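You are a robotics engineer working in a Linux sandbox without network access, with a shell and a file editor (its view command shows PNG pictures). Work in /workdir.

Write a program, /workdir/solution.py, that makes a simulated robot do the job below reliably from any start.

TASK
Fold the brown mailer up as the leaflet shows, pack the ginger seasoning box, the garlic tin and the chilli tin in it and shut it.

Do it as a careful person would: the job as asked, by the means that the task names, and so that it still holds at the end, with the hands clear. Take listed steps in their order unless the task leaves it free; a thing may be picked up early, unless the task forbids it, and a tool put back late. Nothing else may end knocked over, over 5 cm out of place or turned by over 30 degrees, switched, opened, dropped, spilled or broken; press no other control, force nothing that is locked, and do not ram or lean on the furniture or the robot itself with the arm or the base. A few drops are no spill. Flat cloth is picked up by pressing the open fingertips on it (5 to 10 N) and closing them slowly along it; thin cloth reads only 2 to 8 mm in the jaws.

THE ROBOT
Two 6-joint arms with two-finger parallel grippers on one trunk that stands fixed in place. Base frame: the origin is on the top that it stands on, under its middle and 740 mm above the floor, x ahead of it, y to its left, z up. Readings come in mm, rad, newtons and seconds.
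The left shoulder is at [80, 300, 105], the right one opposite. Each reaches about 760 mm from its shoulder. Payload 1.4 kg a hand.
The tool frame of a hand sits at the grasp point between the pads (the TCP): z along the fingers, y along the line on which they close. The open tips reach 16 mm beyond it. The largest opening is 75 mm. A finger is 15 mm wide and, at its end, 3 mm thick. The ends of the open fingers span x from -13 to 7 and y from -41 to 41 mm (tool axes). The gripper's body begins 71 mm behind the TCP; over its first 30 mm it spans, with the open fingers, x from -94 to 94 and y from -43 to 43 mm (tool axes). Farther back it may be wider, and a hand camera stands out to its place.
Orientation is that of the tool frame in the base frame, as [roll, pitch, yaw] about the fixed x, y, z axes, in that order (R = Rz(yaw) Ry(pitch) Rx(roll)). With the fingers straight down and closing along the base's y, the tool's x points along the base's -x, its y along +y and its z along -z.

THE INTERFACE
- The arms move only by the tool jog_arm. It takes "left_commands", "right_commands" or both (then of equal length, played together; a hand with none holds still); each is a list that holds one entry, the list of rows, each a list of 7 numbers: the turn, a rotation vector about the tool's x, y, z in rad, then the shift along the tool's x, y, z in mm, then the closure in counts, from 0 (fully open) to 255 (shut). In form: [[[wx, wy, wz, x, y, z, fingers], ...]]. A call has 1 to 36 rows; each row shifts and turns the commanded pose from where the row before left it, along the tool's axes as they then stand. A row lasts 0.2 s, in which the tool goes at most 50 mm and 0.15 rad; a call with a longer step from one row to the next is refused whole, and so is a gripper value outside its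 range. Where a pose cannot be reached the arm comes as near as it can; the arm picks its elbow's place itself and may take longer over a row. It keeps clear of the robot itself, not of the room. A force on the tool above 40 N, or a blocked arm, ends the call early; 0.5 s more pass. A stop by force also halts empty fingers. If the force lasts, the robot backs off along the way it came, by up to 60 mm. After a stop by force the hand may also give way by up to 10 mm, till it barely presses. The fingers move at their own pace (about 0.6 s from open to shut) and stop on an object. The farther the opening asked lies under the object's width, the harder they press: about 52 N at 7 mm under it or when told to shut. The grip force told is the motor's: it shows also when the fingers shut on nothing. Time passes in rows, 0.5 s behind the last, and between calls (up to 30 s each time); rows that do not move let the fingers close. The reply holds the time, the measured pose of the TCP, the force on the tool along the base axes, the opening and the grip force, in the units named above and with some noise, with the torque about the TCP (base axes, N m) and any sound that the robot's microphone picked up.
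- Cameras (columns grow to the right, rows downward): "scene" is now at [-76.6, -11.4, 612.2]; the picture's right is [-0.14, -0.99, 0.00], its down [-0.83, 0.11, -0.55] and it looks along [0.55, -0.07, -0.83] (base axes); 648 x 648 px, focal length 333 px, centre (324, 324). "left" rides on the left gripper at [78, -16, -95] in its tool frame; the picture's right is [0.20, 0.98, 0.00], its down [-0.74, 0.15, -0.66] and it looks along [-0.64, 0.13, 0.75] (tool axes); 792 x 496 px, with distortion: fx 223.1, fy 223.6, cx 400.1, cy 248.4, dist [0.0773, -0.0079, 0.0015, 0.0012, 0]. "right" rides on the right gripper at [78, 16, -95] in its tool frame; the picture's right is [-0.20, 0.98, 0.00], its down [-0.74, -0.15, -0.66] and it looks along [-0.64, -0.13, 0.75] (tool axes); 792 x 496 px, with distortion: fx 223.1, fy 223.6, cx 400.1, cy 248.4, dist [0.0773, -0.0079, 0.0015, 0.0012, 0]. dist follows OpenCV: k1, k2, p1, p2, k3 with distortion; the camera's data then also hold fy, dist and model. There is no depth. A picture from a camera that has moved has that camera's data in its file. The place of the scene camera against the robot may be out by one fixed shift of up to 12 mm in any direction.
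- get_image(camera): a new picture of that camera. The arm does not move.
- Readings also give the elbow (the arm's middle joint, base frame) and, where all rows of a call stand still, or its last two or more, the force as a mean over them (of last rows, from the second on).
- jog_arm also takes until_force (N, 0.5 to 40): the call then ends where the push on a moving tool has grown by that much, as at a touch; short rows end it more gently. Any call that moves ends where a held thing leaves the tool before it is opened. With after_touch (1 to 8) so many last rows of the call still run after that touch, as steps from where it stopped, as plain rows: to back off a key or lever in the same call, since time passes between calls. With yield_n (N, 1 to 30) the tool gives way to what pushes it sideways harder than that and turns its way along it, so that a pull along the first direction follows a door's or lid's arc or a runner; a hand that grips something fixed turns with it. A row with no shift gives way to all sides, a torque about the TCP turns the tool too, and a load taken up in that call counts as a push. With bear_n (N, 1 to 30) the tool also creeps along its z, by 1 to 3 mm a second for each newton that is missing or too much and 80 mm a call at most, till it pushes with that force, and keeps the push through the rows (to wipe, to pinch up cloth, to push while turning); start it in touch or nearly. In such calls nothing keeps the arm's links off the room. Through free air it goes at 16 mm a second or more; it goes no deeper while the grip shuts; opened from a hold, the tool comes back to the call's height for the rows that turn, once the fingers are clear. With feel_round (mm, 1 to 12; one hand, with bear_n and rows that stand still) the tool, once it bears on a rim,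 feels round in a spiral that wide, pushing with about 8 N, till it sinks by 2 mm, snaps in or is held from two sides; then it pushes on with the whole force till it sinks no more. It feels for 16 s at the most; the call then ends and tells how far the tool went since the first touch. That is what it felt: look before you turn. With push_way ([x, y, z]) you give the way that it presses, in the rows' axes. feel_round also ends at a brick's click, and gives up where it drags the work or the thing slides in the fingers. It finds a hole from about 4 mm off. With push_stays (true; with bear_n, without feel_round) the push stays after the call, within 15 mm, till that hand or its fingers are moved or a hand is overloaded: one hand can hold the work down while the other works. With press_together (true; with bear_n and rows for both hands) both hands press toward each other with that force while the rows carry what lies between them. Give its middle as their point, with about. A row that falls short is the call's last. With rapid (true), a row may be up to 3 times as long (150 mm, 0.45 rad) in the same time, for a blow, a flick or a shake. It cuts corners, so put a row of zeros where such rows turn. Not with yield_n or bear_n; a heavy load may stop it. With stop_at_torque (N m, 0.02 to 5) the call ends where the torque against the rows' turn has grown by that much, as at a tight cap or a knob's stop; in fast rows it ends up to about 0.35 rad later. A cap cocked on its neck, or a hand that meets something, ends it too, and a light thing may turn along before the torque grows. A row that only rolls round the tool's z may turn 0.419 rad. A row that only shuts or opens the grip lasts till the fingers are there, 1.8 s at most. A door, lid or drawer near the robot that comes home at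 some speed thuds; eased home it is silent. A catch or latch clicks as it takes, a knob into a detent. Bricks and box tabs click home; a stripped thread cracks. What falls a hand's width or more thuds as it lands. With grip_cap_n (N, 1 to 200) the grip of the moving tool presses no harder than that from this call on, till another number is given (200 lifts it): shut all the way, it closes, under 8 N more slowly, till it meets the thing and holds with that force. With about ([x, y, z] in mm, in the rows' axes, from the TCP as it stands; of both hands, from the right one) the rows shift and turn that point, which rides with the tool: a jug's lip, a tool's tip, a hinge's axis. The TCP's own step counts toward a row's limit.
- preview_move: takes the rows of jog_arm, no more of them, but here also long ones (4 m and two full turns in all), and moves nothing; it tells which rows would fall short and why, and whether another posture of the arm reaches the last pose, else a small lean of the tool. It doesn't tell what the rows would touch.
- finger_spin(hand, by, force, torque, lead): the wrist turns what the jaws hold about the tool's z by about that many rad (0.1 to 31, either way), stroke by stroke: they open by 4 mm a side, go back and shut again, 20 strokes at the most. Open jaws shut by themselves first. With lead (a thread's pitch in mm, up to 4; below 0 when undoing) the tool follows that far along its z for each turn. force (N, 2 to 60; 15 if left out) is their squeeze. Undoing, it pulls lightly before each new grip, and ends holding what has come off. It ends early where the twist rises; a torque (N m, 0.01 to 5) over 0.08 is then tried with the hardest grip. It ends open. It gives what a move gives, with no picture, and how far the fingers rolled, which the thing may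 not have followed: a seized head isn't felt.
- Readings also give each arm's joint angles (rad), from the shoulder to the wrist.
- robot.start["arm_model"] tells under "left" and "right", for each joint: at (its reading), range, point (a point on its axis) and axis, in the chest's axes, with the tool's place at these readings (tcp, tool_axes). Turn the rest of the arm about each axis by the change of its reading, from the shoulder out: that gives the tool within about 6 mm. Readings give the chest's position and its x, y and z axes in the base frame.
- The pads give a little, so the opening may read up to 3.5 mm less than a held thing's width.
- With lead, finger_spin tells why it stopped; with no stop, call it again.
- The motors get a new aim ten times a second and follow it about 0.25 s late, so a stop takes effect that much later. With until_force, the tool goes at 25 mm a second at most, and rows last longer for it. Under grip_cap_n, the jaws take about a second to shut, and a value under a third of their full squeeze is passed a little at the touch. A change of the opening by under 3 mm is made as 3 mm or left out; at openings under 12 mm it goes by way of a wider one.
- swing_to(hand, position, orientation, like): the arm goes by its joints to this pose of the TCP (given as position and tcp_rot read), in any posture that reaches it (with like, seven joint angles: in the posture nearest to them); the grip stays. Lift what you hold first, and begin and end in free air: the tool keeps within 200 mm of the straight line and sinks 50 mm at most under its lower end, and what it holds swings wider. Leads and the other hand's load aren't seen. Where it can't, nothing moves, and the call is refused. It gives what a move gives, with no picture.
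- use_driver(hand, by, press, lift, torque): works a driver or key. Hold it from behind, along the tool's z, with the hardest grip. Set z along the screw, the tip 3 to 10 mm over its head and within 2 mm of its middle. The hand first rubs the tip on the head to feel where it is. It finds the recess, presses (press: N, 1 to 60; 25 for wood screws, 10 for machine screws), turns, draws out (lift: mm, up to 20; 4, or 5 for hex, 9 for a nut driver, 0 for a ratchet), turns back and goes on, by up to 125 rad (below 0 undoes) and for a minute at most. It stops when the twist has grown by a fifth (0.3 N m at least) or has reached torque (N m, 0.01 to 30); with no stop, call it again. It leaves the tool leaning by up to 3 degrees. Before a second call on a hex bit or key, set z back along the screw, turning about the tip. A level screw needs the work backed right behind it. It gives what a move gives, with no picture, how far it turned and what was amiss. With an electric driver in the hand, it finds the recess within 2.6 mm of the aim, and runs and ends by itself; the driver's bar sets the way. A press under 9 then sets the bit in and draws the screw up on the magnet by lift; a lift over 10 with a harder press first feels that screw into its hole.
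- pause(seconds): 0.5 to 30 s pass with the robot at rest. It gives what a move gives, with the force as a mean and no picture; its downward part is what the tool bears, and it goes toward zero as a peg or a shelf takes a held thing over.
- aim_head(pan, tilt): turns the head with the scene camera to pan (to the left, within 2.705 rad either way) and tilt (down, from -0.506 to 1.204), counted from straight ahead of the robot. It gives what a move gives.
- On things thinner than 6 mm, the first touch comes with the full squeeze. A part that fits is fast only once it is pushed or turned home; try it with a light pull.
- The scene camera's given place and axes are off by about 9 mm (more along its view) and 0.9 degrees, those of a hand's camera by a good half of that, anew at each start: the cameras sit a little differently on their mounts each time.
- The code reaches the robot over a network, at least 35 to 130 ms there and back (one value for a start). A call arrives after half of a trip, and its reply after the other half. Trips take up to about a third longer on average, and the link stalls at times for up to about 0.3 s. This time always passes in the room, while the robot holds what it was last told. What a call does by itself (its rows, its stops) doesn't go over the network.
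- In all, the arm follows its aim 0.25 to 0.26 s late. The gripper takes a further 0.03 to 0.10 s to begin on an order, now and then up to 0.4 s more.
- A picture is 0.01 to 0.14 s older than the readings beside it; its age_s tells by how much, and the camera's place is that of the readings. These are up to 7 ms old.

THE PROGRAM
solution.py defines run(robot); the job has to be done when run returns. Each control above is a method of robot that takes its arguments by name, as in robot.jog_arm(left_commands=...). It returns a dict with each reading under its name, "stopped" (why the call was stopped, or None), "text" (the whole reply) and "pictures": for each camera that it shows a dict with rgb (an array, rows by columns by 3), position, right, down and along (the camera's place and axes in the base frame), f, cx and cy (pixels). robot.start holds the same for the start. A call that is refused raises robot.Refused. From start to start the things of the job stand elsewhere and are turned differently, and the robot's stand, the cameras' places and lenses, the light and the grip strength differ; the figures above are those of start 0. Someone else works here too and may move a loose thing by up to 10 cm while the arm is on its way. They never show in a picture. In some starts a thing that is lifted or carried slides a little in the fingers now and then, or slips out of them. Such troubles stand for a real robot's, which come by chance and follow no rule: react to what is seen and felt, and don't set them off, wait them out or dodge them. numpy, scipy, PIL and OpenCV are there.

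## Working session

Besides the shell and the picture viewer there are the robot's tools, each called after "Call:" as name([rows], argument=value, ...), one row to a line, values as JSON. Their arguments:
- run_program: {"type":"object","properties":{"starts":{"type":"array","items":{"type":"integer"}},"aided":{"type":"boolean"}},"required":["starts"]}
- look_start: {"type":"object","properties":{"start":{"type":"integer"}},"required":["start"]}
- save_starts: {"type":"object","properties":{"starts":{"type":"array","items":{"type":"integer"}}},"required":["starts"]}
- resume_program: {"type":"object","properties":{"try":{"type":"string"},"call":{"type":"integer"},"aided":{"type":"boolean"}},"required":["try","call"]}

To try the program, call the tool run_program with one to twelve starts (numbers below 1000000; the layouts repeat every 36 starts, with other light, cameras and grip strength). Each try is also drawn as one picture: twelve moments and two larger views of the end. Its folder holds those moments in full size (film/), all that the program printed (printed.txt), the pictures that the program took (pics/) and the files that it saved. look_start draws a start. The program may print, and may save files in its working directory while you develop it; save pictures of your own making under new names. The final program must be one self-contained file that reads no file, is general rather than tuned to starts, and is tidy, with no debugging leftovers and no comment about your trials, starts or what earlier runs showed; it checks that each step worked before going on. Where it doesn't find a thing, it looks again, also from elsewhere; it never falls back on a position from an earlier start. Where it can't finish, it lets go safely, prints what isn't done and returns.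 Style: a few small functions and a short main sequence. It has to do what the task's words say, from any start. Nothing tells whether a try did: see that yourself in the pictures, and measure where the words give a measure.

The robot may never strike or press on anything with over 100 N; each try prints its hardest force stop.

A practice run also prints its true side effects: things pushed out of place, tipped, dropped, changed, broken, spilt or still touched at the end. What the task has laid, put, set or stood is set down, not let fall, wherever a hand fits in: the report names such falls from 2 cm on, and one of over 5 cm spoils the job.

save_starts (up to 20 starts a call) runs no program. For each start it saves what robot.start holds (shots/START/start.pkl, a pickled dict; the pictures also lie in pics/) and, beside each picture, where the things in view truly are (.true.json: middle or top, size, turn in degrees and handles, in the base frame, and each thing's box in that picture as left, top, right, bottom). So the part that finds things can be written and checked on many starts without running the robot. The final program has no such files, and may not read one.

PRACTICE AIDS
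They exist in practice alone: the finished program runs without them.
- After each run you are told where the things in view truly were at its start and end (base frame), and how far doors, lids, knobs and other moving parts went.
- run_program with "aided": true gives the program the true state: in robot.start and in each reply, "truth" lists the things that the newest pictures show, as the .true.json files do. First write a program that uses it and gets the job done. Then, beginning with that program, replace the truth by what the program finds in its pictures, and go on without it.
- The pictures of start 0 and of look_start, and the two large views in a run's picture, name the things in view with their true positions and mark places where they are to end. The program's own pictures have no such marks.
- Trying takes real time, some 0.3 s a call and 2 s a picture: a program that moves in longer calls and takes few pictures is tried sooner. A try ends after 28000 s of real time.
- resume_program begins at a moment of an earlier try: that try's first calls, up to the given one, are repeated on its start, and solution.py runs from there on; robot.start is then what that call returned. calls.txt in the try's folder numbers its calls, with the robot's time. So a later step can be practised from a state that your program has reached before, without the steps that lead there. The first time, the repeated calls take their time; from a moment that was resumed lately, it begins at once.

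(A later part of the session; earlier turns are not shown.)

```bash
cd /workdir; ls; wc src/*.py
```

```text
__pycache__
cal
core.py
dev.py
lib.py
lib0.py
out
pics
runs
shots
sim
solution.py
spy.py
src
start0
tools
   65   211  1592 src/a_geometry.py
  138   996  6429 src/b_arm.py
  183  1157  8499 src/c_box.py
  317  2364 17602 src/d_view.py
  293  1912 15325 src/e_rig.py
  671  4163 31458 src/f_skills.py
  229  1197  9413 src/g_main.py
    2     8    66 src/z_dev.py
 1898 12008 90384 total
```

```bash
cd /workdir; cat src/g_main.py; cat tools/build.py
```

```text
# ---------------------------------------------------------------- the job

class Site:
    """Where the mailer is worked on, where the board lay at first, and the berths of the goods that are packed."""

    def __init__(self):
        self.x = self.y = self.least = self.overhang = self.home = None
        self.berths = {}

    def at(self, y):
        """A state with the front wall toward the robot, kept far enough from the wall for the right elbow."""
        return vec(self.x, max(y, self.least), 180)


def work(rig, box, hand, skill, crease, likely, least, *others):
    """Lets a hand work on a crease until a look shows it folded far enough."""
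    for _ in range(3):
        start = box[crease]
        if start >= least:
            return
        try:
            skill(rig, box, hand)
        except Failed as why:
            print(f'Trying the {crease} again:', why)
            withdraw(rig, hand)
        stand_by(rig, box, hand)
        look(rig, box, {crease: (min(start, 0) - 10, likely, likely + 25), **dict(others)}, hand)
    if box[crease] < least:
        raise Failed(f'the {crease} will not fold')


def get_ready(rig):
    """Finds the blank and learns the robot's errors on it."""
    rig.park(*HANDS)
    for aim in ((300, 0), (300, 0), (250, 200), (250, -200), (200, 0)):
        rig.aim_head(aim)
        box = rig.box = find_blank(rig.view('scene'))
        if box:
            rig.aim_head((300, 0))
            rig.wall = find_table_end(rig.view('scene')) - 4
            if calibrate(rig, box, HANDS if box.state[1] < -40 else ['left']):
                return box
    raise Failed('the blank is not found')


def shift_board(rig, place):
    for _ in range(4):
        drag_board(rig, place)
        if np.linalg.norm(rig.board.middle - place) < 16:
            return
    raise Failed('the board will not slide')


def make_room(rig, box, site):
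    """Settles on a place for folding, with the lid over the table's edge, and draws the board out of the way."""
    edge = find_table_edge(rig.view('scene'))
    seek_board(rig, seek(rig, 'garlic')[0])
    site.home = site.home or rig.board
    if rig.board.right_end < 176:
        shift_board(rig, vec(min(315, edge - 52), rig.board.middle[1] + 192 - rig.board.right_end, BOARD_TOP))
    site.x, site.y = min(278, edge - 68), np.clip(rig.board.right_end - 260, -80, -15)
    site.least = rig.wall + 430
    site.overhang = vec(max(edge - 100, 242), *site.at(site.y)[1:])
    rig.park('left')


def lay_out(rig, box, site):
    """Raises the front wall, and takes the blank by it to the place for folding."""
    hand = 'left' if box.state[1] > -40 else 'right'
    look(rig, box, {})
    for _ in range(9):
        if box['front'] > 43:
            break
        lever(rig, box, hand, 'front', sorted(((-45, 0), (45, 0)), key=lambda spot: box.at(56, spot[0], 0)[0]), (45, 35))
        look(rig, box, {'front': (0, box['front'] + 18, 80)}, hand)
    else:
        raise Failed('the front wall will not rise')
    for _ in range(8):
        off = box.state[:3] - site.overhang
        if np.hypot(*off[:2]) > 14 or abs((off[2] + 180) % 360 - 180) > 4:
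            carry(rig, box, hand, site.overhang + (-5, 0, 0))
            look(rig, box, {'front': (30, box['front'], 80)}, hand)
            continue
        box.state[2] %= 360
        rig.park(*HANDS)
        if calibrate(rig, box, HANDS, 5):
            return
        look(rig, box, {})
    raise Failed('the blank does not get to the place for folding')


def raise_back_wall(rig, box, site):
    ears = [('back ear' + sign, (-45, -28, 5)) for sign in '+-']
    work(rig, box, 'left', lambda *_: fold_back(rig, box), 'back', 90, 78, ('lid', (-20, -6, 10)), *ears)


def fold_ears(rig, box, site, hand):
    hold_front(rig, box, OTHER[hand], 78, site.at(site.y))
    work(rig, box, hand, fold_front_ear, 'front ear' + SIGN[hand], 89, 65)
    work(rig, box, hand, fold_back_ear, 'back ear' + SIGN[hand], 84, 62, ('back', (60, 77, 100)))


def roll_side(rig, box, site, hand):
    """Rolls a side wall over its ears, till its tabs click."""
    beside, sign = rig.board.right_end, SIGN[hand]
    y = np.clip(beside - 320, -130, site.y) if hand == 'left' else np.clip(beside - 230, -40, 0)
    for _ in range(2):
        hold_front(rig, box, OTHER[hand], 89, site.at(y))
        work(rig, box, hand, raise_back, 'back', 91, 85)
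        raise_side(rig, box, hand)
        roll_over(rig, box, hand)
        clicked = latch_side(rig, box, hand)
        stand_by(rig, box, hand)
        box.state = box.bent({'top' + sign: 88, 'inner' + sign: 92, 'front ear' + sign: 90, 'back ear' + sign: 90}).state
        rolled = {} if clicked else {'top' + sign: (0, 45, 100), 'inner' + sign: (0, 60, 140)}
        look(rig, box, {'outer' + sign: (0, 90, 100), **rolled}, hand)
        if clicked and box['outer' + sign] > 80:
            box.lock(*(part + sign for part in ('front ear', 'back ear', 'outer', 'top', 'inner')), 'front', 'back')
            return
    raise Failed(f'the {hand} side wall does not stay')


def pack(rig, box, site, name):
    """Gets one of the goods into a berth, clear of the lid's flaps. If it has slipped, it is slid or taken up anew."""
    taken = [berth for other, berth in site.berths.items() if other != name]
    berths = [MIDDLE] if name == 'ginger' else [end for end in ENDS if end not in taken]
    release_front(rig, box)
    for _ in range(5):
        found = find_packed(rig.view('scene'), box, name)
        if not found and name in site.berths:
            return  # it is hidden, but the fingers have felt it until they set it down
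        found = found or seek(rig, name, rig.board.middle)
        u, v = place = box.flat(found[0])
        if box.holds(found[0]):
            berth = site.berths[name] = min(berths, key=lambda berth: abs(berth.v - v))
            if abs(u) < 22 and abs(v) < (56.5 if berth.v else 11):
                return
            slide(rig, box, berth, place, (-5, 0.9 * berth.v))
        elif -165 < v < 0 and abs(u) < 100:
            slide(rig, box, MIDDLE, place, (35, -182))
        else:
            pick(rig, name, found, berths[0].lean)
            put(rig, box, name, berths[0])
            site.berths[name] = berths[0]
        stand_by(rig, box, 'left')
        look(rig, box, {})
    raise Failed(f'the {name} does not get to its place in the box')


def fold_flaps(rig, box, site, hand):
    """Folds the lid's wing on a hand's side, and with the right hand the tuck flap before it."""
    if hand == 'right':
        hold_front(rig, box, 'left', 89, site.at(45))
        work(rig, box, hand, fold_tuck, 'tuck', 71, 55)
    else:
        hold_front(rig, box, 'right', 89, vec(min(site.x - 5, 267), -35, 180))
    work(rig, box, hand, fold_wing, 'wing' + SIGN[hand], 94, 84)


def shut(rig, box, site):
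    """Shuts the lid with the wings and the tuck flap inside."""
    place = vec(site.x - 8, 30, 180)
    if box['lid'] < 25 and any(abs(box.state[:3] - place) > (20, 20, 8)):
        hold_front(rig, box, 'right', 89, place)
    release_front(rig, box)
    holder = hold_rim(rig, box, 'right')
    look(rig, box, {})
    work(rig, box, 'left', press_lid, 'lid', 48, 30)
    tuck_in(rig, box, 'left')
    stand_by(rig, box, 'left')
    let_go(rig, 'right', holder)
    stand_by(rig, box, 'right')
    if not looks_shut([rig.view(camera) for camera in ('scene', *HANDS)], box):
        look(rig, box, {'lid': (20, 60, 85), 'tuck': (55, 90, 125)}, *HANDS)
        raise Failed('the lid does not stay shut')
    box['lid'], box['tuck'] = 91, 88


def tidy(rig, box, site):
    """Draws the board back to where it lay."""
    if np.linalg.norm(rig.board.middle - site.home.middle) > 30:
        in_the_way = box.cloud()[:, 1].max() - site.home.right_end
        if in_the_way > 0:
            push_right(rig, box, in_the_way)
        seek_board(rig, rig.board.middle)
        shift_board(rig, site.home.middle + 18 * unit(rig.board.middle - site.home.middle))


STEPS = [(make_room,), (lay_out,), (raise_back_wall,), (fold_ears, 'right'), (fold_ears, 'left'),
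         (roll_side, 'left'), (roll_side, 'right'), *((pack, name) for name in (*GOODS, 'garlic')),
         (fold_flaps, 'right'), (fold_flaps, 'left'), (shut,), (tidy,)]


def free_hands(rig):
    """Sets down what is carried, lets go with both hands and takes them out of the way."""
    put_back(rig)
    rig.holder = None
    for hand in HANDS:
        withdraw(rig, hand)
    rig.park(*HANDS)


def attempt(rig, site, step, *what):
    """Runs a step. After a mishap it frees the hands, looks again and begins the step anew."""
    box = rig.box
    for again in range(5):
        try:
            if again:
                free_hands(rig)
                look(rig, box, {'front': (box['front'] - 35, box['front'], box['front'] + 15)})
            return step(rig, box, site, *what)
        except (Failed, rig.robot.Refused) as why:
            print('Trouble at', step.__name__, *what, '-', why)
    raise Failed(' '.join((step.__name__, *what, 'and what comes after it')))


def run(robot):
    rig, site = Rig(robot), Site()
    try:
        get_ready(rig)
        for step in STEPS:
            attempt(rig, site, *step)
        print('The mailer is folded, packed and shut.')
    except (Failed, robot.Refused) as why:
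        print('Not done:', why)
        with suppress(Failed, robot.Refused):
            free_hands(rig)
import glob
open('/workdir/lib.py','w').write(''.join(open(f).read() for f in sorted(glob.glob('/workdir/src/*.py'))))
```

```bash
cd /workdir; cat src/f_skills.py | sed -n 1,420p
```

```text
# ---------------------------------------------------------------- handling
# At the folding place the front wall faces the robot, so v grows toward the right hand.

WALL = 63.5
SET = 28  # rows for which a fold is held, so that the card keeps it
SIGN = {'left': '-', 'right': '+'}


def backed(goal, by, way=None):
    """The same goal, drawn back along the fingers (or shifted along a way)."""
    p, R, opening = goal
    return p + by * (-R[:, 2] if way is None else way), R, opening


def tips(arm):
    """Where the middle between the fingertips is."""
    p, R = arm.pose()
    return p + TIP * R[:, 2]


def corner(R):
    """How far the middle of a leaning fingertip lies above its lower corner."""
    return 7 * abs(R[2, 0]) * Z


def outward(box, hand, degrees=0):
    """The level way from the box to a hand's side, or turned from there toward the front."""
    a = np.radians(degrees)
    return box.way(np.sin(a), -SIDE[hand] * np.cos(a), 0)


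def stand_by(rig, box, hand):
    """Takes a hand to the side, where it is clear of the box and its camera sees it."""
    place = vec(max(box.middle[0] - 40, 240), SIDE[hand] * np.clip(270 + SIDE[hand] * box.middle[1], 250, 360), 170)
    out = outward(box, hand, 45)
    goals = ([(place + X * ahead, lean(-out, tilt, out), SHUT)] for tilt in (10, 25) for ahead in (0, 40))
    rig.swing({hand: rig.choose(hand, goals)[0]}, 120)


def bears(arm, touch, pressed):
    """Whether a hand that was sent on from a touch to a pressing goal is held up near the touch."""
    place = arm.pose()[0]
    return np.linalg.norm(place - touch[0]) < 20 and 2 * place[2] > touch[0][2] + pressed[0][2]


def press_down(rig, hand, stances, force):
    """Presses with the fingertips in the first of some stances (tool axes, point) that the arm can take.

    Gives the goal of the touch; or None, with the hand drawn back, if nothing bears the fingertips there."""
    def path(R, point):
        goal = tip_at(point + corner(R), R, SHUT)
        return [backed(backed(goal, 60), 60, Z), backed(goal, 50, Z), backed(goal, 5, Z), goal,
                rig.arms[hand].pressing(goal, -force * Z, point)]

    goals = rig.choose(hand, (path(*stance) for stance in stances))
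    rig.swing({hand: goals[0]})
    rig.reach(hand, goals[1:3], 2)
    rig.move({hand: goals[3:]}, 5)
    if bears(rig.arms[hand], *goals[3:]):
        return goals[3]
    let_go(rig, hand, goals[3])
    return None


def hold(rig, box, hand):
    """Presses the base down, the hand leaning off to its own side and to the front."""
    def stance(v, tilt, swivel):
        out = outward(box, hand, swivel)
        return lean(-out, tilt, out), box.at(25, -SIDE[hand] * v, CARD)

    stances = (stance(v, *angles) for angles in ((45, 45), (40, 35), (35, 45)) for v in (25, 0, -20))
    touch = press_down(rig, hand, stances, 18)
    if not touch:
        raise Failed(f'the {hand} hand does not get to hold the base down')
    return touch


def withdraw(rig, hand):
    """Lets go of whatever a hand touches, and draws it back along its fingers and up."""
    arm = rig.arms[hand]
    arm.forget_aim()
    p, R, _ = arm.goal
    loose = p, R, min(arm.gap + 20, OPEN)
    for way in (Z - 2 * R[:, 2], -R[:, 2], Z):
        goals = [loose, backed(loose, 70, unit(way))]
        if rig.can(hand, goals[1:], 0, by=-np.inf):
            rig.move({hand: goals}, 12, grip_cap_n=200)
            return


def let_go(rig, hand, goal):
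    rig.leave(hand, [backed(goal, 3, Z)], 8)
    rig.leave(hand, [backed(goal, 50, Z), backed(backed(goal, 70), 70, Z)])


def lever(rig, box, hand, panel, spots, leans, hold=0):
    """One fingertip presses into the crease, the other shuts on the flap's edge, and the hand leans in.

    Each spot is a place along the crease, and how far the fingers point away from the robot there."""
    arm, (_, point, flat, _) = rig.arms[hand], PANELS[panel]
    way, wide = box.way(*flat), min(WALL * np.cos(np.radians(box[panel])) + 10, OPEN)

    def on_pivot(stance, angle, opening, up=0):
        pivot, R, _ = stance
        return tip_at(pivot + corner(R) + up * Z, turn(np.cross(way, Z), angle) @ R, opening, -np.sign(R[:, 1] @ way))

    def pressing(stance, angle, gap, opening):
        return *arm.pressing(on_pivot(stance, angle, gap), -18 * Z, stance[0])[:2], opening

    stances = [(box.at(*(point - 2 * flat)[:2] + along * abs(flat[1::-1]), CARD), lean(X, slant, side * np.cross(way, Z)), far)
               for far in leans for along, slant in spots for side in (1, -1)]
    stance = next((s for s in stances if rig.can(hand, [
        on_pivot(s, -2, wide, 70), pressing(s, -2, wide, wide), pressing(s, s[2], 60, 60), on_pivot(s, s[2], 40, 3),
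        on_pivot(s, s[2], OPEN, 3), on_pivot(s, 0, OPEN, 70)], 0.06, by=-10)), None)
    if stance is None:
        raise Failed(f'the {hand} arm finds no way to the {panel} flap')
    rig.swing({hand: on_pivot(stance, -2, wide, 70)})
    rig.reach(hand, [on_pivot(stance, -2, wide, 4)], 1.5)
    rig.move({hand: [on_pivot(stance, -2, wide), pressing(stance, -2, wide, wide)]}, 5)
    rig.play({hand: [(arm.aim, SHUT)]}, hold=4, grip_cap_n=22)
    gap = arm.gap
    far = stance[2] if gap > 15 else 20 * (panel == 'front')  # shut jaws have drawn the flap upright already
    rig.move({hand: [pressing(stance, a, gap, SHUT) for a in np.linspace(0, far, 6)[1:]]}, 20, hold=hold)
    arm.opening = wide = min(gap + 12, OPEN)
    rig.leave(hand, [on_pivot(stance, far, wide, 3)], 14, grip_cap_n=200)
    rig.leave(hand, [on_pivot(stance, far / 2, OPEN, 12), on_pivot(stance, 0, OPEN, 70)])


def carry(rig, box, hand, place):
    """Pinches the front wall, slides the blank to a place and turns it there as far as the wrist goes."""
    arm, wide = rig.arms[hand], WALL * np.cos(np.radians(box['front'])) + 20
    shift, spin = place[:2] - box.state[:2], (place[2] - box.state[2] + 45) % 360 - 45
    stages = [Box(*box.state[:3] + (*shift * min(i / 5, 1), spin * max(i - 5, 0) / 18)) for i in range(24)]

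    def path(v, side, count):
        def at(stage, up, opening, u=55):
            R = frame(-Z, stage.way(0, side, 0))
            return tip_at(stage.at(u, v, 10.5 + up), R, opening, -np.sign(R[:, 1] @ stage.way(1, 0, 0)))

        end = stages[count - 1]
        return ([at(box, 62, wide, 50), at(box, 0, wide, 50), at(box, 0, SHUT)]
                + [at(stage, 5, SHUT) for stage in stages[:count]]
                + [at(end, 1, SHUT), at(end, 1, 30, 52), at(end, 20, 55, 50), at(end, 62, 60, 50)]), end

    options = (path(v, side, count) for count in range(24, 3, -2) for v in (-30, 30) for side in (1, -1))
    goals, end = next((option for option in options if rig.can(hand, option[0], 0.06)), (None, None))
    if goals is None:
        raise Failed(f'the {hand} arm finds no way to turn the blank')
    rig.swing({hand: goals[0]})
    rig.reach(hand, goals[1:2], 3)
    rig.move({hand: goals[2:3]}, 15, hold=3)
    rig.move({hand: goals[3:-3]}, 25)
    rig.leave(hand, goals[-3:], 20)
    box.state[:3] = end.state[:3]


def fold_back(rig, box):
    """The left hand forks the overhanging lid and lifts it; then it grips it and bears the back wall down."""
    arm, inward = rig.arms['left'], box.way(0, 1, 0)

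    def fork(back, lid, opening, clear=0, v=-86, push=0, press=0):
        state = box.bent({'back': back, 'lid': lid})
        up, along = state.way(0, 0, 1, 'lid'), state.way(1, 0, 0, 'lid')
        point = state.at(-146, v, -clear, 'lid')
        R = frame(inward + along * np.interp(back, (0, 100), (0, 0.5))
                  + up * np.interp(back, (0, 105, 160), (-0.36, 0, 0.45)), along)
        return arm.pressing(tip_at(point, R, opening, -np.sign(R[:, 1] @ up)), push * up - press * Z, point)

    holder = hold(rig, box, 'right')
    start = box['back']
    rig.swing({'left': backed(fork(start, 0, 70, 14, -152), 60, Z)})
    rig.reach('left', [fork(start, 0, 70, 14, -152)], 3, 20)
    rig.move({'left': [fork(start, 0, 70, 14)]}, 20)
    rig.move({'left': [fork(a, 5, np.interp(a, (0, 100), (70, 20)), push=a / 45)
                       for a in np.linspace(start, 105, 9)]}, 22)
    rig.move({'left': [fork(112, -12, SHUT, push=3)]}, 5, hold=4, grip_cap_n=25)
    rig.move({'left': [fork(124, -22, SHUT, push=4)]}, 10)
    rig.move({'left': [fork(124, -22, SHUT, push=2.5, press=4)]}, 10)
    let_go(rig, 'right', holder)
    stand_by(rig, box, 'right')
    rig.move({'left': [fork(134, -20, SHUT, push=1, press=6), fork(142, -20, SHUT, push=1, press=12)]}, 8)
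    for press in range(15, 38, 3):
        rig.move({'left': [fork(148, -20, SHUT, push=1, press=press)]}, 3, hold=1)
        if tips(arm)[2] < 45 or np.linalg.norm(arm.force) > 32:
            break
    rig.play({'left': [(arm.aim, SHUT)]}, hold=SET)
    rig.leave('left', [fork(back, lid, SHUT) for back, lid in ((140, -20), (125, -12), (105, -5), (94, 0))], 15)
    rig.leave('left', [fork(92, 0, 50, 25), fork(92, 0, 50, 25, -190)], grip_cap_n=200)


def on_front(rig, hand, box, angle, opening, press=0):
    """The goal that has the top of the front wall between the fingers, with the hand leaning off to its side."""
    state, out = box.bent({'front': angle}), outward(box, hand)
    R = frame(state.way(-1, 0, 0, 'front') - out * np.tan(np.radians(34)), out)
    point = state.at(95, -SIDE[hand] * rig.arms[hand].spot, CARD / 2, 'front')
    return rig.arms[hand].pressing(tip_at(point, R, opening), -press * Z, point)


def tipped(rig, box, hand, degrees):
    """The goal at which the hand on the front wall has tipped the mailer about the base's edge on its own side."""
    out, (p, R, opening) = outward(box, hand), on_front(rig, hand, box, box['front'], SHUT)
    pivot, tilt = box.middle + 98 * out, turn(np.cross(Z, out), degrees)
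    return pivot + tilt @ (p - pivot), tilt @ R, opening


def grip_front(rig, box, hand, place):
    """Takes the front wall at a spot from which the arm can slide the mailer to a place."""
    arm, there = rig.arms[hand], Box(*place)
    for arm.spot in (52, 36, 20, 0, -20):
        goal = on_front(rig, hand, box, box['front'], 40)
        over = backed(goal, 40, box.way(1, 0, 0, 'front'))
        if rig.can(hand, [backed(over, 55, Z), over, goal,
                          *(on_front(rig, hand, there, a, SHUT) for a in (box['front'], 89))]):
            break
    rig.swing({hand: backed(over, 55, Z)}, 130)
    rig.reach(hand, [over, goal], 3, 25)
    rig.move({hand: [on_front(rig, hand, box, box['front'], SHUT)]}, hold=3)
    rig.holder = hand


def release_front(rig, box):
    hand, rig.holder = rig.holder, None
    if hand:
        goal = on_front(rig, hand, box, box['front'], 40)
        rig.leave(hand, [(*goal[:2], SHUT), goal, backed(goal, 40, box.way(0.3, 0, 1)), backed(goal, 90, Z)], 20)
        stand_by(rig, box, hand)
        likely = 88 if box['outer-'] > 80 else 64
        look(rig, box, {'front': (likely - 20, likely, likely + 15)})


def hold_front(rig, box, hand, angle, place):
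    """Has a hand slide the mailer to a place by its front wall, and press it down with the wall at an angle."""
    if rig.holder != hand:
        release_front(rig, box)
        grip_front(rig, box, hand, place)
    if rig.arms[hand].gap < 1:
        raise Failed(f'the {hand} hand has missed the front wall')
    box.state[:3] = place
    rig.move({hand: [on_front(rig, hand, box, box['front'], SHUT)]}, 10, hold=1)
    rig.move({hand: [on_front(rig, hand, box, a, SHUT, 10) for a in np.linspace(box['front'], angle, 3)]}, 8)
    box['front'] = angle
    look(rig, box, {})
    if np.linalg.norm(box.state[:2] - place[:2]) > 35:
        raise Failed('the mailer has not come along')


def fold_front_ear(rig, box, hand):
    """One finger leads the ear round its crease; then the jaws press it toward the wall."""
    s, out = -SIDE[hand], outward(box, hand)
    inward, down = box.way(0, 0, 1, 'front'), box.way(-1, 0, 0, 'front')

    def path(tilt, slant):
        def at(n, e, opening):
            R = frame(down - out * np.tan(np.radians(tilt)) + inward * np.tan(np.radians(slant)), out)
            return tip_at(box.at(86, s * (95 + e), n, 'front'), R, opening, np.sign(R[:, 1] @ inward))

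        return [backed(at(-26, 36, SHUT), 70, Z), at(-26, 36, SHUT), at(0, 36, SHUT), at(24, 27, 26), at(36, 2, 44),
                at(34, -24, 38), at(26, -30, 27), at(44, -26, 46), at(56, 0, 58), backed(at(56, 10, 60), 80, Z)]

    goals = rig.choose(hand, [path(tilt, slant) for slant in (0, -10, -18) for tilt in (20, 10, 30)])
    rig.swing({hand: goals[0]}, 130)
    rig.move({hand: goals[1:7]}, 12, hold=SET)
    rig.leave(hand, goals[7:], 18)


def fold_back_ear(rig, box, hand):
    """A fingertip sweeps a back ear in and well past square."""
    arm, s, ear = rig.arms[hand], -SIDE[hand], 'back ear' + SIGN[hand]

    def path(first):
        def on_ear(angle, off=0, push=0):
            state = box.bent({ear: angle})
            out = outward(box, hand, np.interp(angle, (40, 140), (first, 40)))
            R = lean(-out, 56, np.cross(out, Z) * s)
            point = state.at(-71, s * 137, -6 - off, ear)
            return arm.pressing(tip_at(point, R, SHUT), push * state.way(0, 0, 1, ear), point)

        start = min(box[ear], 90)
        return ([backed(on_ear(start, 18), 70), on_ear(start, 18)]
                + [on_ear(a, push=a / 90) for a in np.linspace(start, 150, 8)]
                + [on_ear(a) for a in (125, 95, 65)] + [backed(on_ear(60, 8), 70)])

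    goals = rig.choose(hand, map(path, (0, 10, 20, 30)))
    rig.swing({hand: goals[0]})
    rig.move({hand: goals[1:10]}, 16, hold=SET)
    rig.leave(hand, goals[10:], 20)


def raise_back(rig, box, hand):
    """A fingertip behind the root of a wing nudges the back wall upright."""
    def path(swivel):
        out = outward(box, hand, swivel)
        R = lean(-out, 45, np.cross(out, Z) * -SIDE[hand])

        def behind(angle, v, off):
            state = box.bent({'back': angle, 'lid': 0})
            return tip_at(state.at(-160, -SIDE[hand] * v, -6 - off, 'lid'), R, SHUT)

        start = behind(box['back'], 175, 25)
        return [backed(start, 30), behind(box['back'], 98, 25), behind(80, 98, 0), behind(97, 98, 0),
                behind(70, 98, 15), behind(70, 180, 15)]

    goals = rig.choose(hand, map(path, (0, 10, 20)))
    rig.swing({hand: goals[0]}, 130)
    rig.move({hand: goals[:4]}, 15, hold=2)
    rig.leave(hand, goals[4:], 20)


def on_side(rig, box, hand, v, h, tilt, opening=SHUT, push=(0, 0)):
    """The goal that has the inner fingertip at v and at height h across a side flap, pushing inward and down."""
    out, back = outward(box, hand), box.way(-1, 0, 0)
    R = turn(np.cross(-out, Z), tilt) @ lean(back, np.interp(v, (80, 135, 195), (20, 16, 0)), -back)
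    point = box.at(4, -SIDE[hand] * v, h)
    goal = tip_at(point + corner(R), R, opening, -np.sign(R[:, 1] @ out))
    return rig.arms[hand].pressing(goal, -push[0] * out - push[1] * Z, point)


def raise_side(rig, box, hand):
    """The holding hand tips the mailer, so that a finger gets under the side flap; the finger raises it."""
    def polar(angle, radius, opening=SHUT):
        v, h = radius * heading(angle)[:2]
        return on_side(rig, box, hand, 98 + v, h, 50, opening, (min(angle / 50, 1), 0))

    holder = rig.holder
    wedge = rig.choose(hand, ([on_side(rig, box, hand, v, h, tilt) for v, h in ((243, 70), (243, 9), (216, 9))]
                              for tilt in (55, 50, 45)))
    rig.swing({hand: wedge[0]})
    rig.move({holder: [tipped(rig, box, holder, 7)]}, 8, hold=1)
    rig.reach(hand, wedge[1:2], 2)
    rig.move({hand: wedge[2:]}, 12)
    rig.move({holder: [tipped(rig, box, holder, 0), on_front(rig, holder, box, box['front'], SHUT, 10)]}, 8, hold=1)
    rig.move({hand: [polar(16, 118), polar(28, 116), polar(40, 108), polar(50, 97), polar(62, 90),
                     polar(72, 88, 36), polar(86, 88, 44)]}, 15)


def roll_over(rig, box, hand):
    """One finger backs the outer wall while the other rolls the inner wall over it."""
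    def astride(angle, radius, outer_v, outer_h, push):
        v, h = (98, 65) + radius * heading(90 + angle)[:2]
        return on_side(rig, box, hand, v, h, np.degrees(np.arctan2(h - outer_h, outer_v - v)),
                       np.hypot(outer_v - v, h - outer_h), push)

    rig.move({hand: [astride(25, 26, 112, 56, (2, 0)), astride(50, 28, 107, 52, (3, 2)),
                     astride(75, 31, 105, 50, (2, 3)), astride(100, 34, 104, 48, (1, 4)),
                     astride(125, 37, 104, 42, (0, 4)), astride(140, 40, 104, 36, (0, 3))]}, 8, hold=SET)


def latch_side(rig, box, hand):
    """The jaws squeeze a rolled side wall and the palm presses it down. Tells whether both its tabs clicked."""
    def jaws(opening, h, press=0, u=-43, slant=48, v=95):
        s, back = -SIDE[hand], box.way(-1, 0, 0)
        R = lean(back, slant, -back)
        goal = tip_at(box.at(u, s * v, h) + corner(R), R, opening)
        return rig.arms[hand].pressing(goal, -press * Z, box.at(20, s * 95, 66))

    enough = rig.clicks + 2
    rig.move({hand: [jaws(42, 28, 0, 4, 20, 83), jaws(30, 20, 0, 4, 20, 89), jaws(13, 20, 0, 4, 20)]}, 5, hold=2)
    rig.move({hand: [jaws(22, 22, 0, 4, 20), jaws(22, 22, 0, -20, 35), jaws(22, 24)]}, 8)
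    rig.move({hand: [jaws(SHUT, 22)]}, hold=3)
    rig.move({hand: [jaws(SHUT, 22)]}, hold=2, grip_cap_n=9)
    rig.move({hand: [jaws(SHUT, 14)]}, 4)
    for press in (12, 14, 16, 18):
        rig.move({hand: [jaws(SHUT, 13, press)]}, 4, hold=3)
        rig.move({hand: [jaws(16, 13, press)]}, hold=2, grip_cap_n=200)
        if rig.clicks >= enough:
            break
        rig.move({hand: [jaws(SHUT, 13, press)]}, hold=5, grip_cap_n=15)
    rig.move({hand: [jaws(16, 13, 20)]}, 4, hold=2, grip_cap_n=200)
    rig.leave(hand, [jaws(16, 24), jaws(30, 24), jaws(30, 100, 0, -20, 40)], 15)
    return rig.clicks >= enough


# ---------------------------------------------------------------- shutting

def fold_tuck(rig, box, hand):
    """The jaws take the tuck flap by its corner and turn it about its crease."""
    arm, s, out = rig.arms[hand], -SIDE[hand], outward(box, hand)

    def path(slant, back):
        def at(tuck, opening, lid=box['lid']):
            state = box.bent({'lid': lid, 'tuck': tuck})
            down = state.way(1, 0, 0, 'tuck')
            R = frame(-out + down * np.tan(np.radians(slant)), down)
            return tip_at(state.at(-256, s * 58, CARD / 2, 'tuck'), R, opening)

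        start, lid = box['tuck'], box['lid']
        return ([backed(at(start, 50), 50), at(start, 50), at(start, SHUT)]
                + [at(a, SHUT, np.interp(a, (0, 125), (lid, back))) for a in np.linspace(start, 125, 8)[1:]]
                + [at(a, SHUT, np.interp(a, (70, 125), (lid, back))) for a in (100, 75)]
                + [at(72, 40), backed(at(72, 40), 50)])

    goals = rig.choose(hand, [path(slant, back) for slant in (30, 20, 10, 0) for back in (box['lid'], -22)])
    rig.swing({hand: goals[0]}, 150)
    rig.move({hand: goals[:3]}, 20, hold=3)
    rig.move({hand: goals[3:10]}, 22, hold=SET)
    rig.leave(hand, goals[10:], 22)


def fold_wing(rig, box, hand):
    """One finger leads a wing round its crease; then the jaws press it toward the lid."""
    s, out = -SIDE[hand], outward(box, hand)
    inward, down = box.way(0, 0, 1, 'lid'), box.way(1, 0, 0, 'lid')

    def path(tilt):
        R = frame(-out + down * np.tan(np.radians(tilt)), down)

        def at(n, e, opening):
            return tip_at(box.at(-171, s * (87.4 + e), n, 'lid'), R, opening, np.sign(R[:, 1] @ inward))

        give = 10 * (box['wing' + SIGN[hand]] < 45)  # the lid leans forward before a flat wing turns
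        return [at(-28, 90, SHUT), at(-28, 40, SHUT), at(0, 40, SHUT), at(19 + give, 37, 30), at(33 + give, 25, 50),
                at(40 + give, 5, 60), at(37 + give / 2, -18, 54), at(28, -34, 34), at(16, -38, 16),
                at(44, -30, 48), at(64, 0, 68), at(64, 70, 68)]

    goals = rig.choose(hand, map(path, (25, 32, 40, 18)))
    rig.swing({hand: goals[0]}, 130)
    rig.move({hand: goals[1:9]}, 12, hold=SET)
    rig.leave(hand, goals[9:], 18)
```

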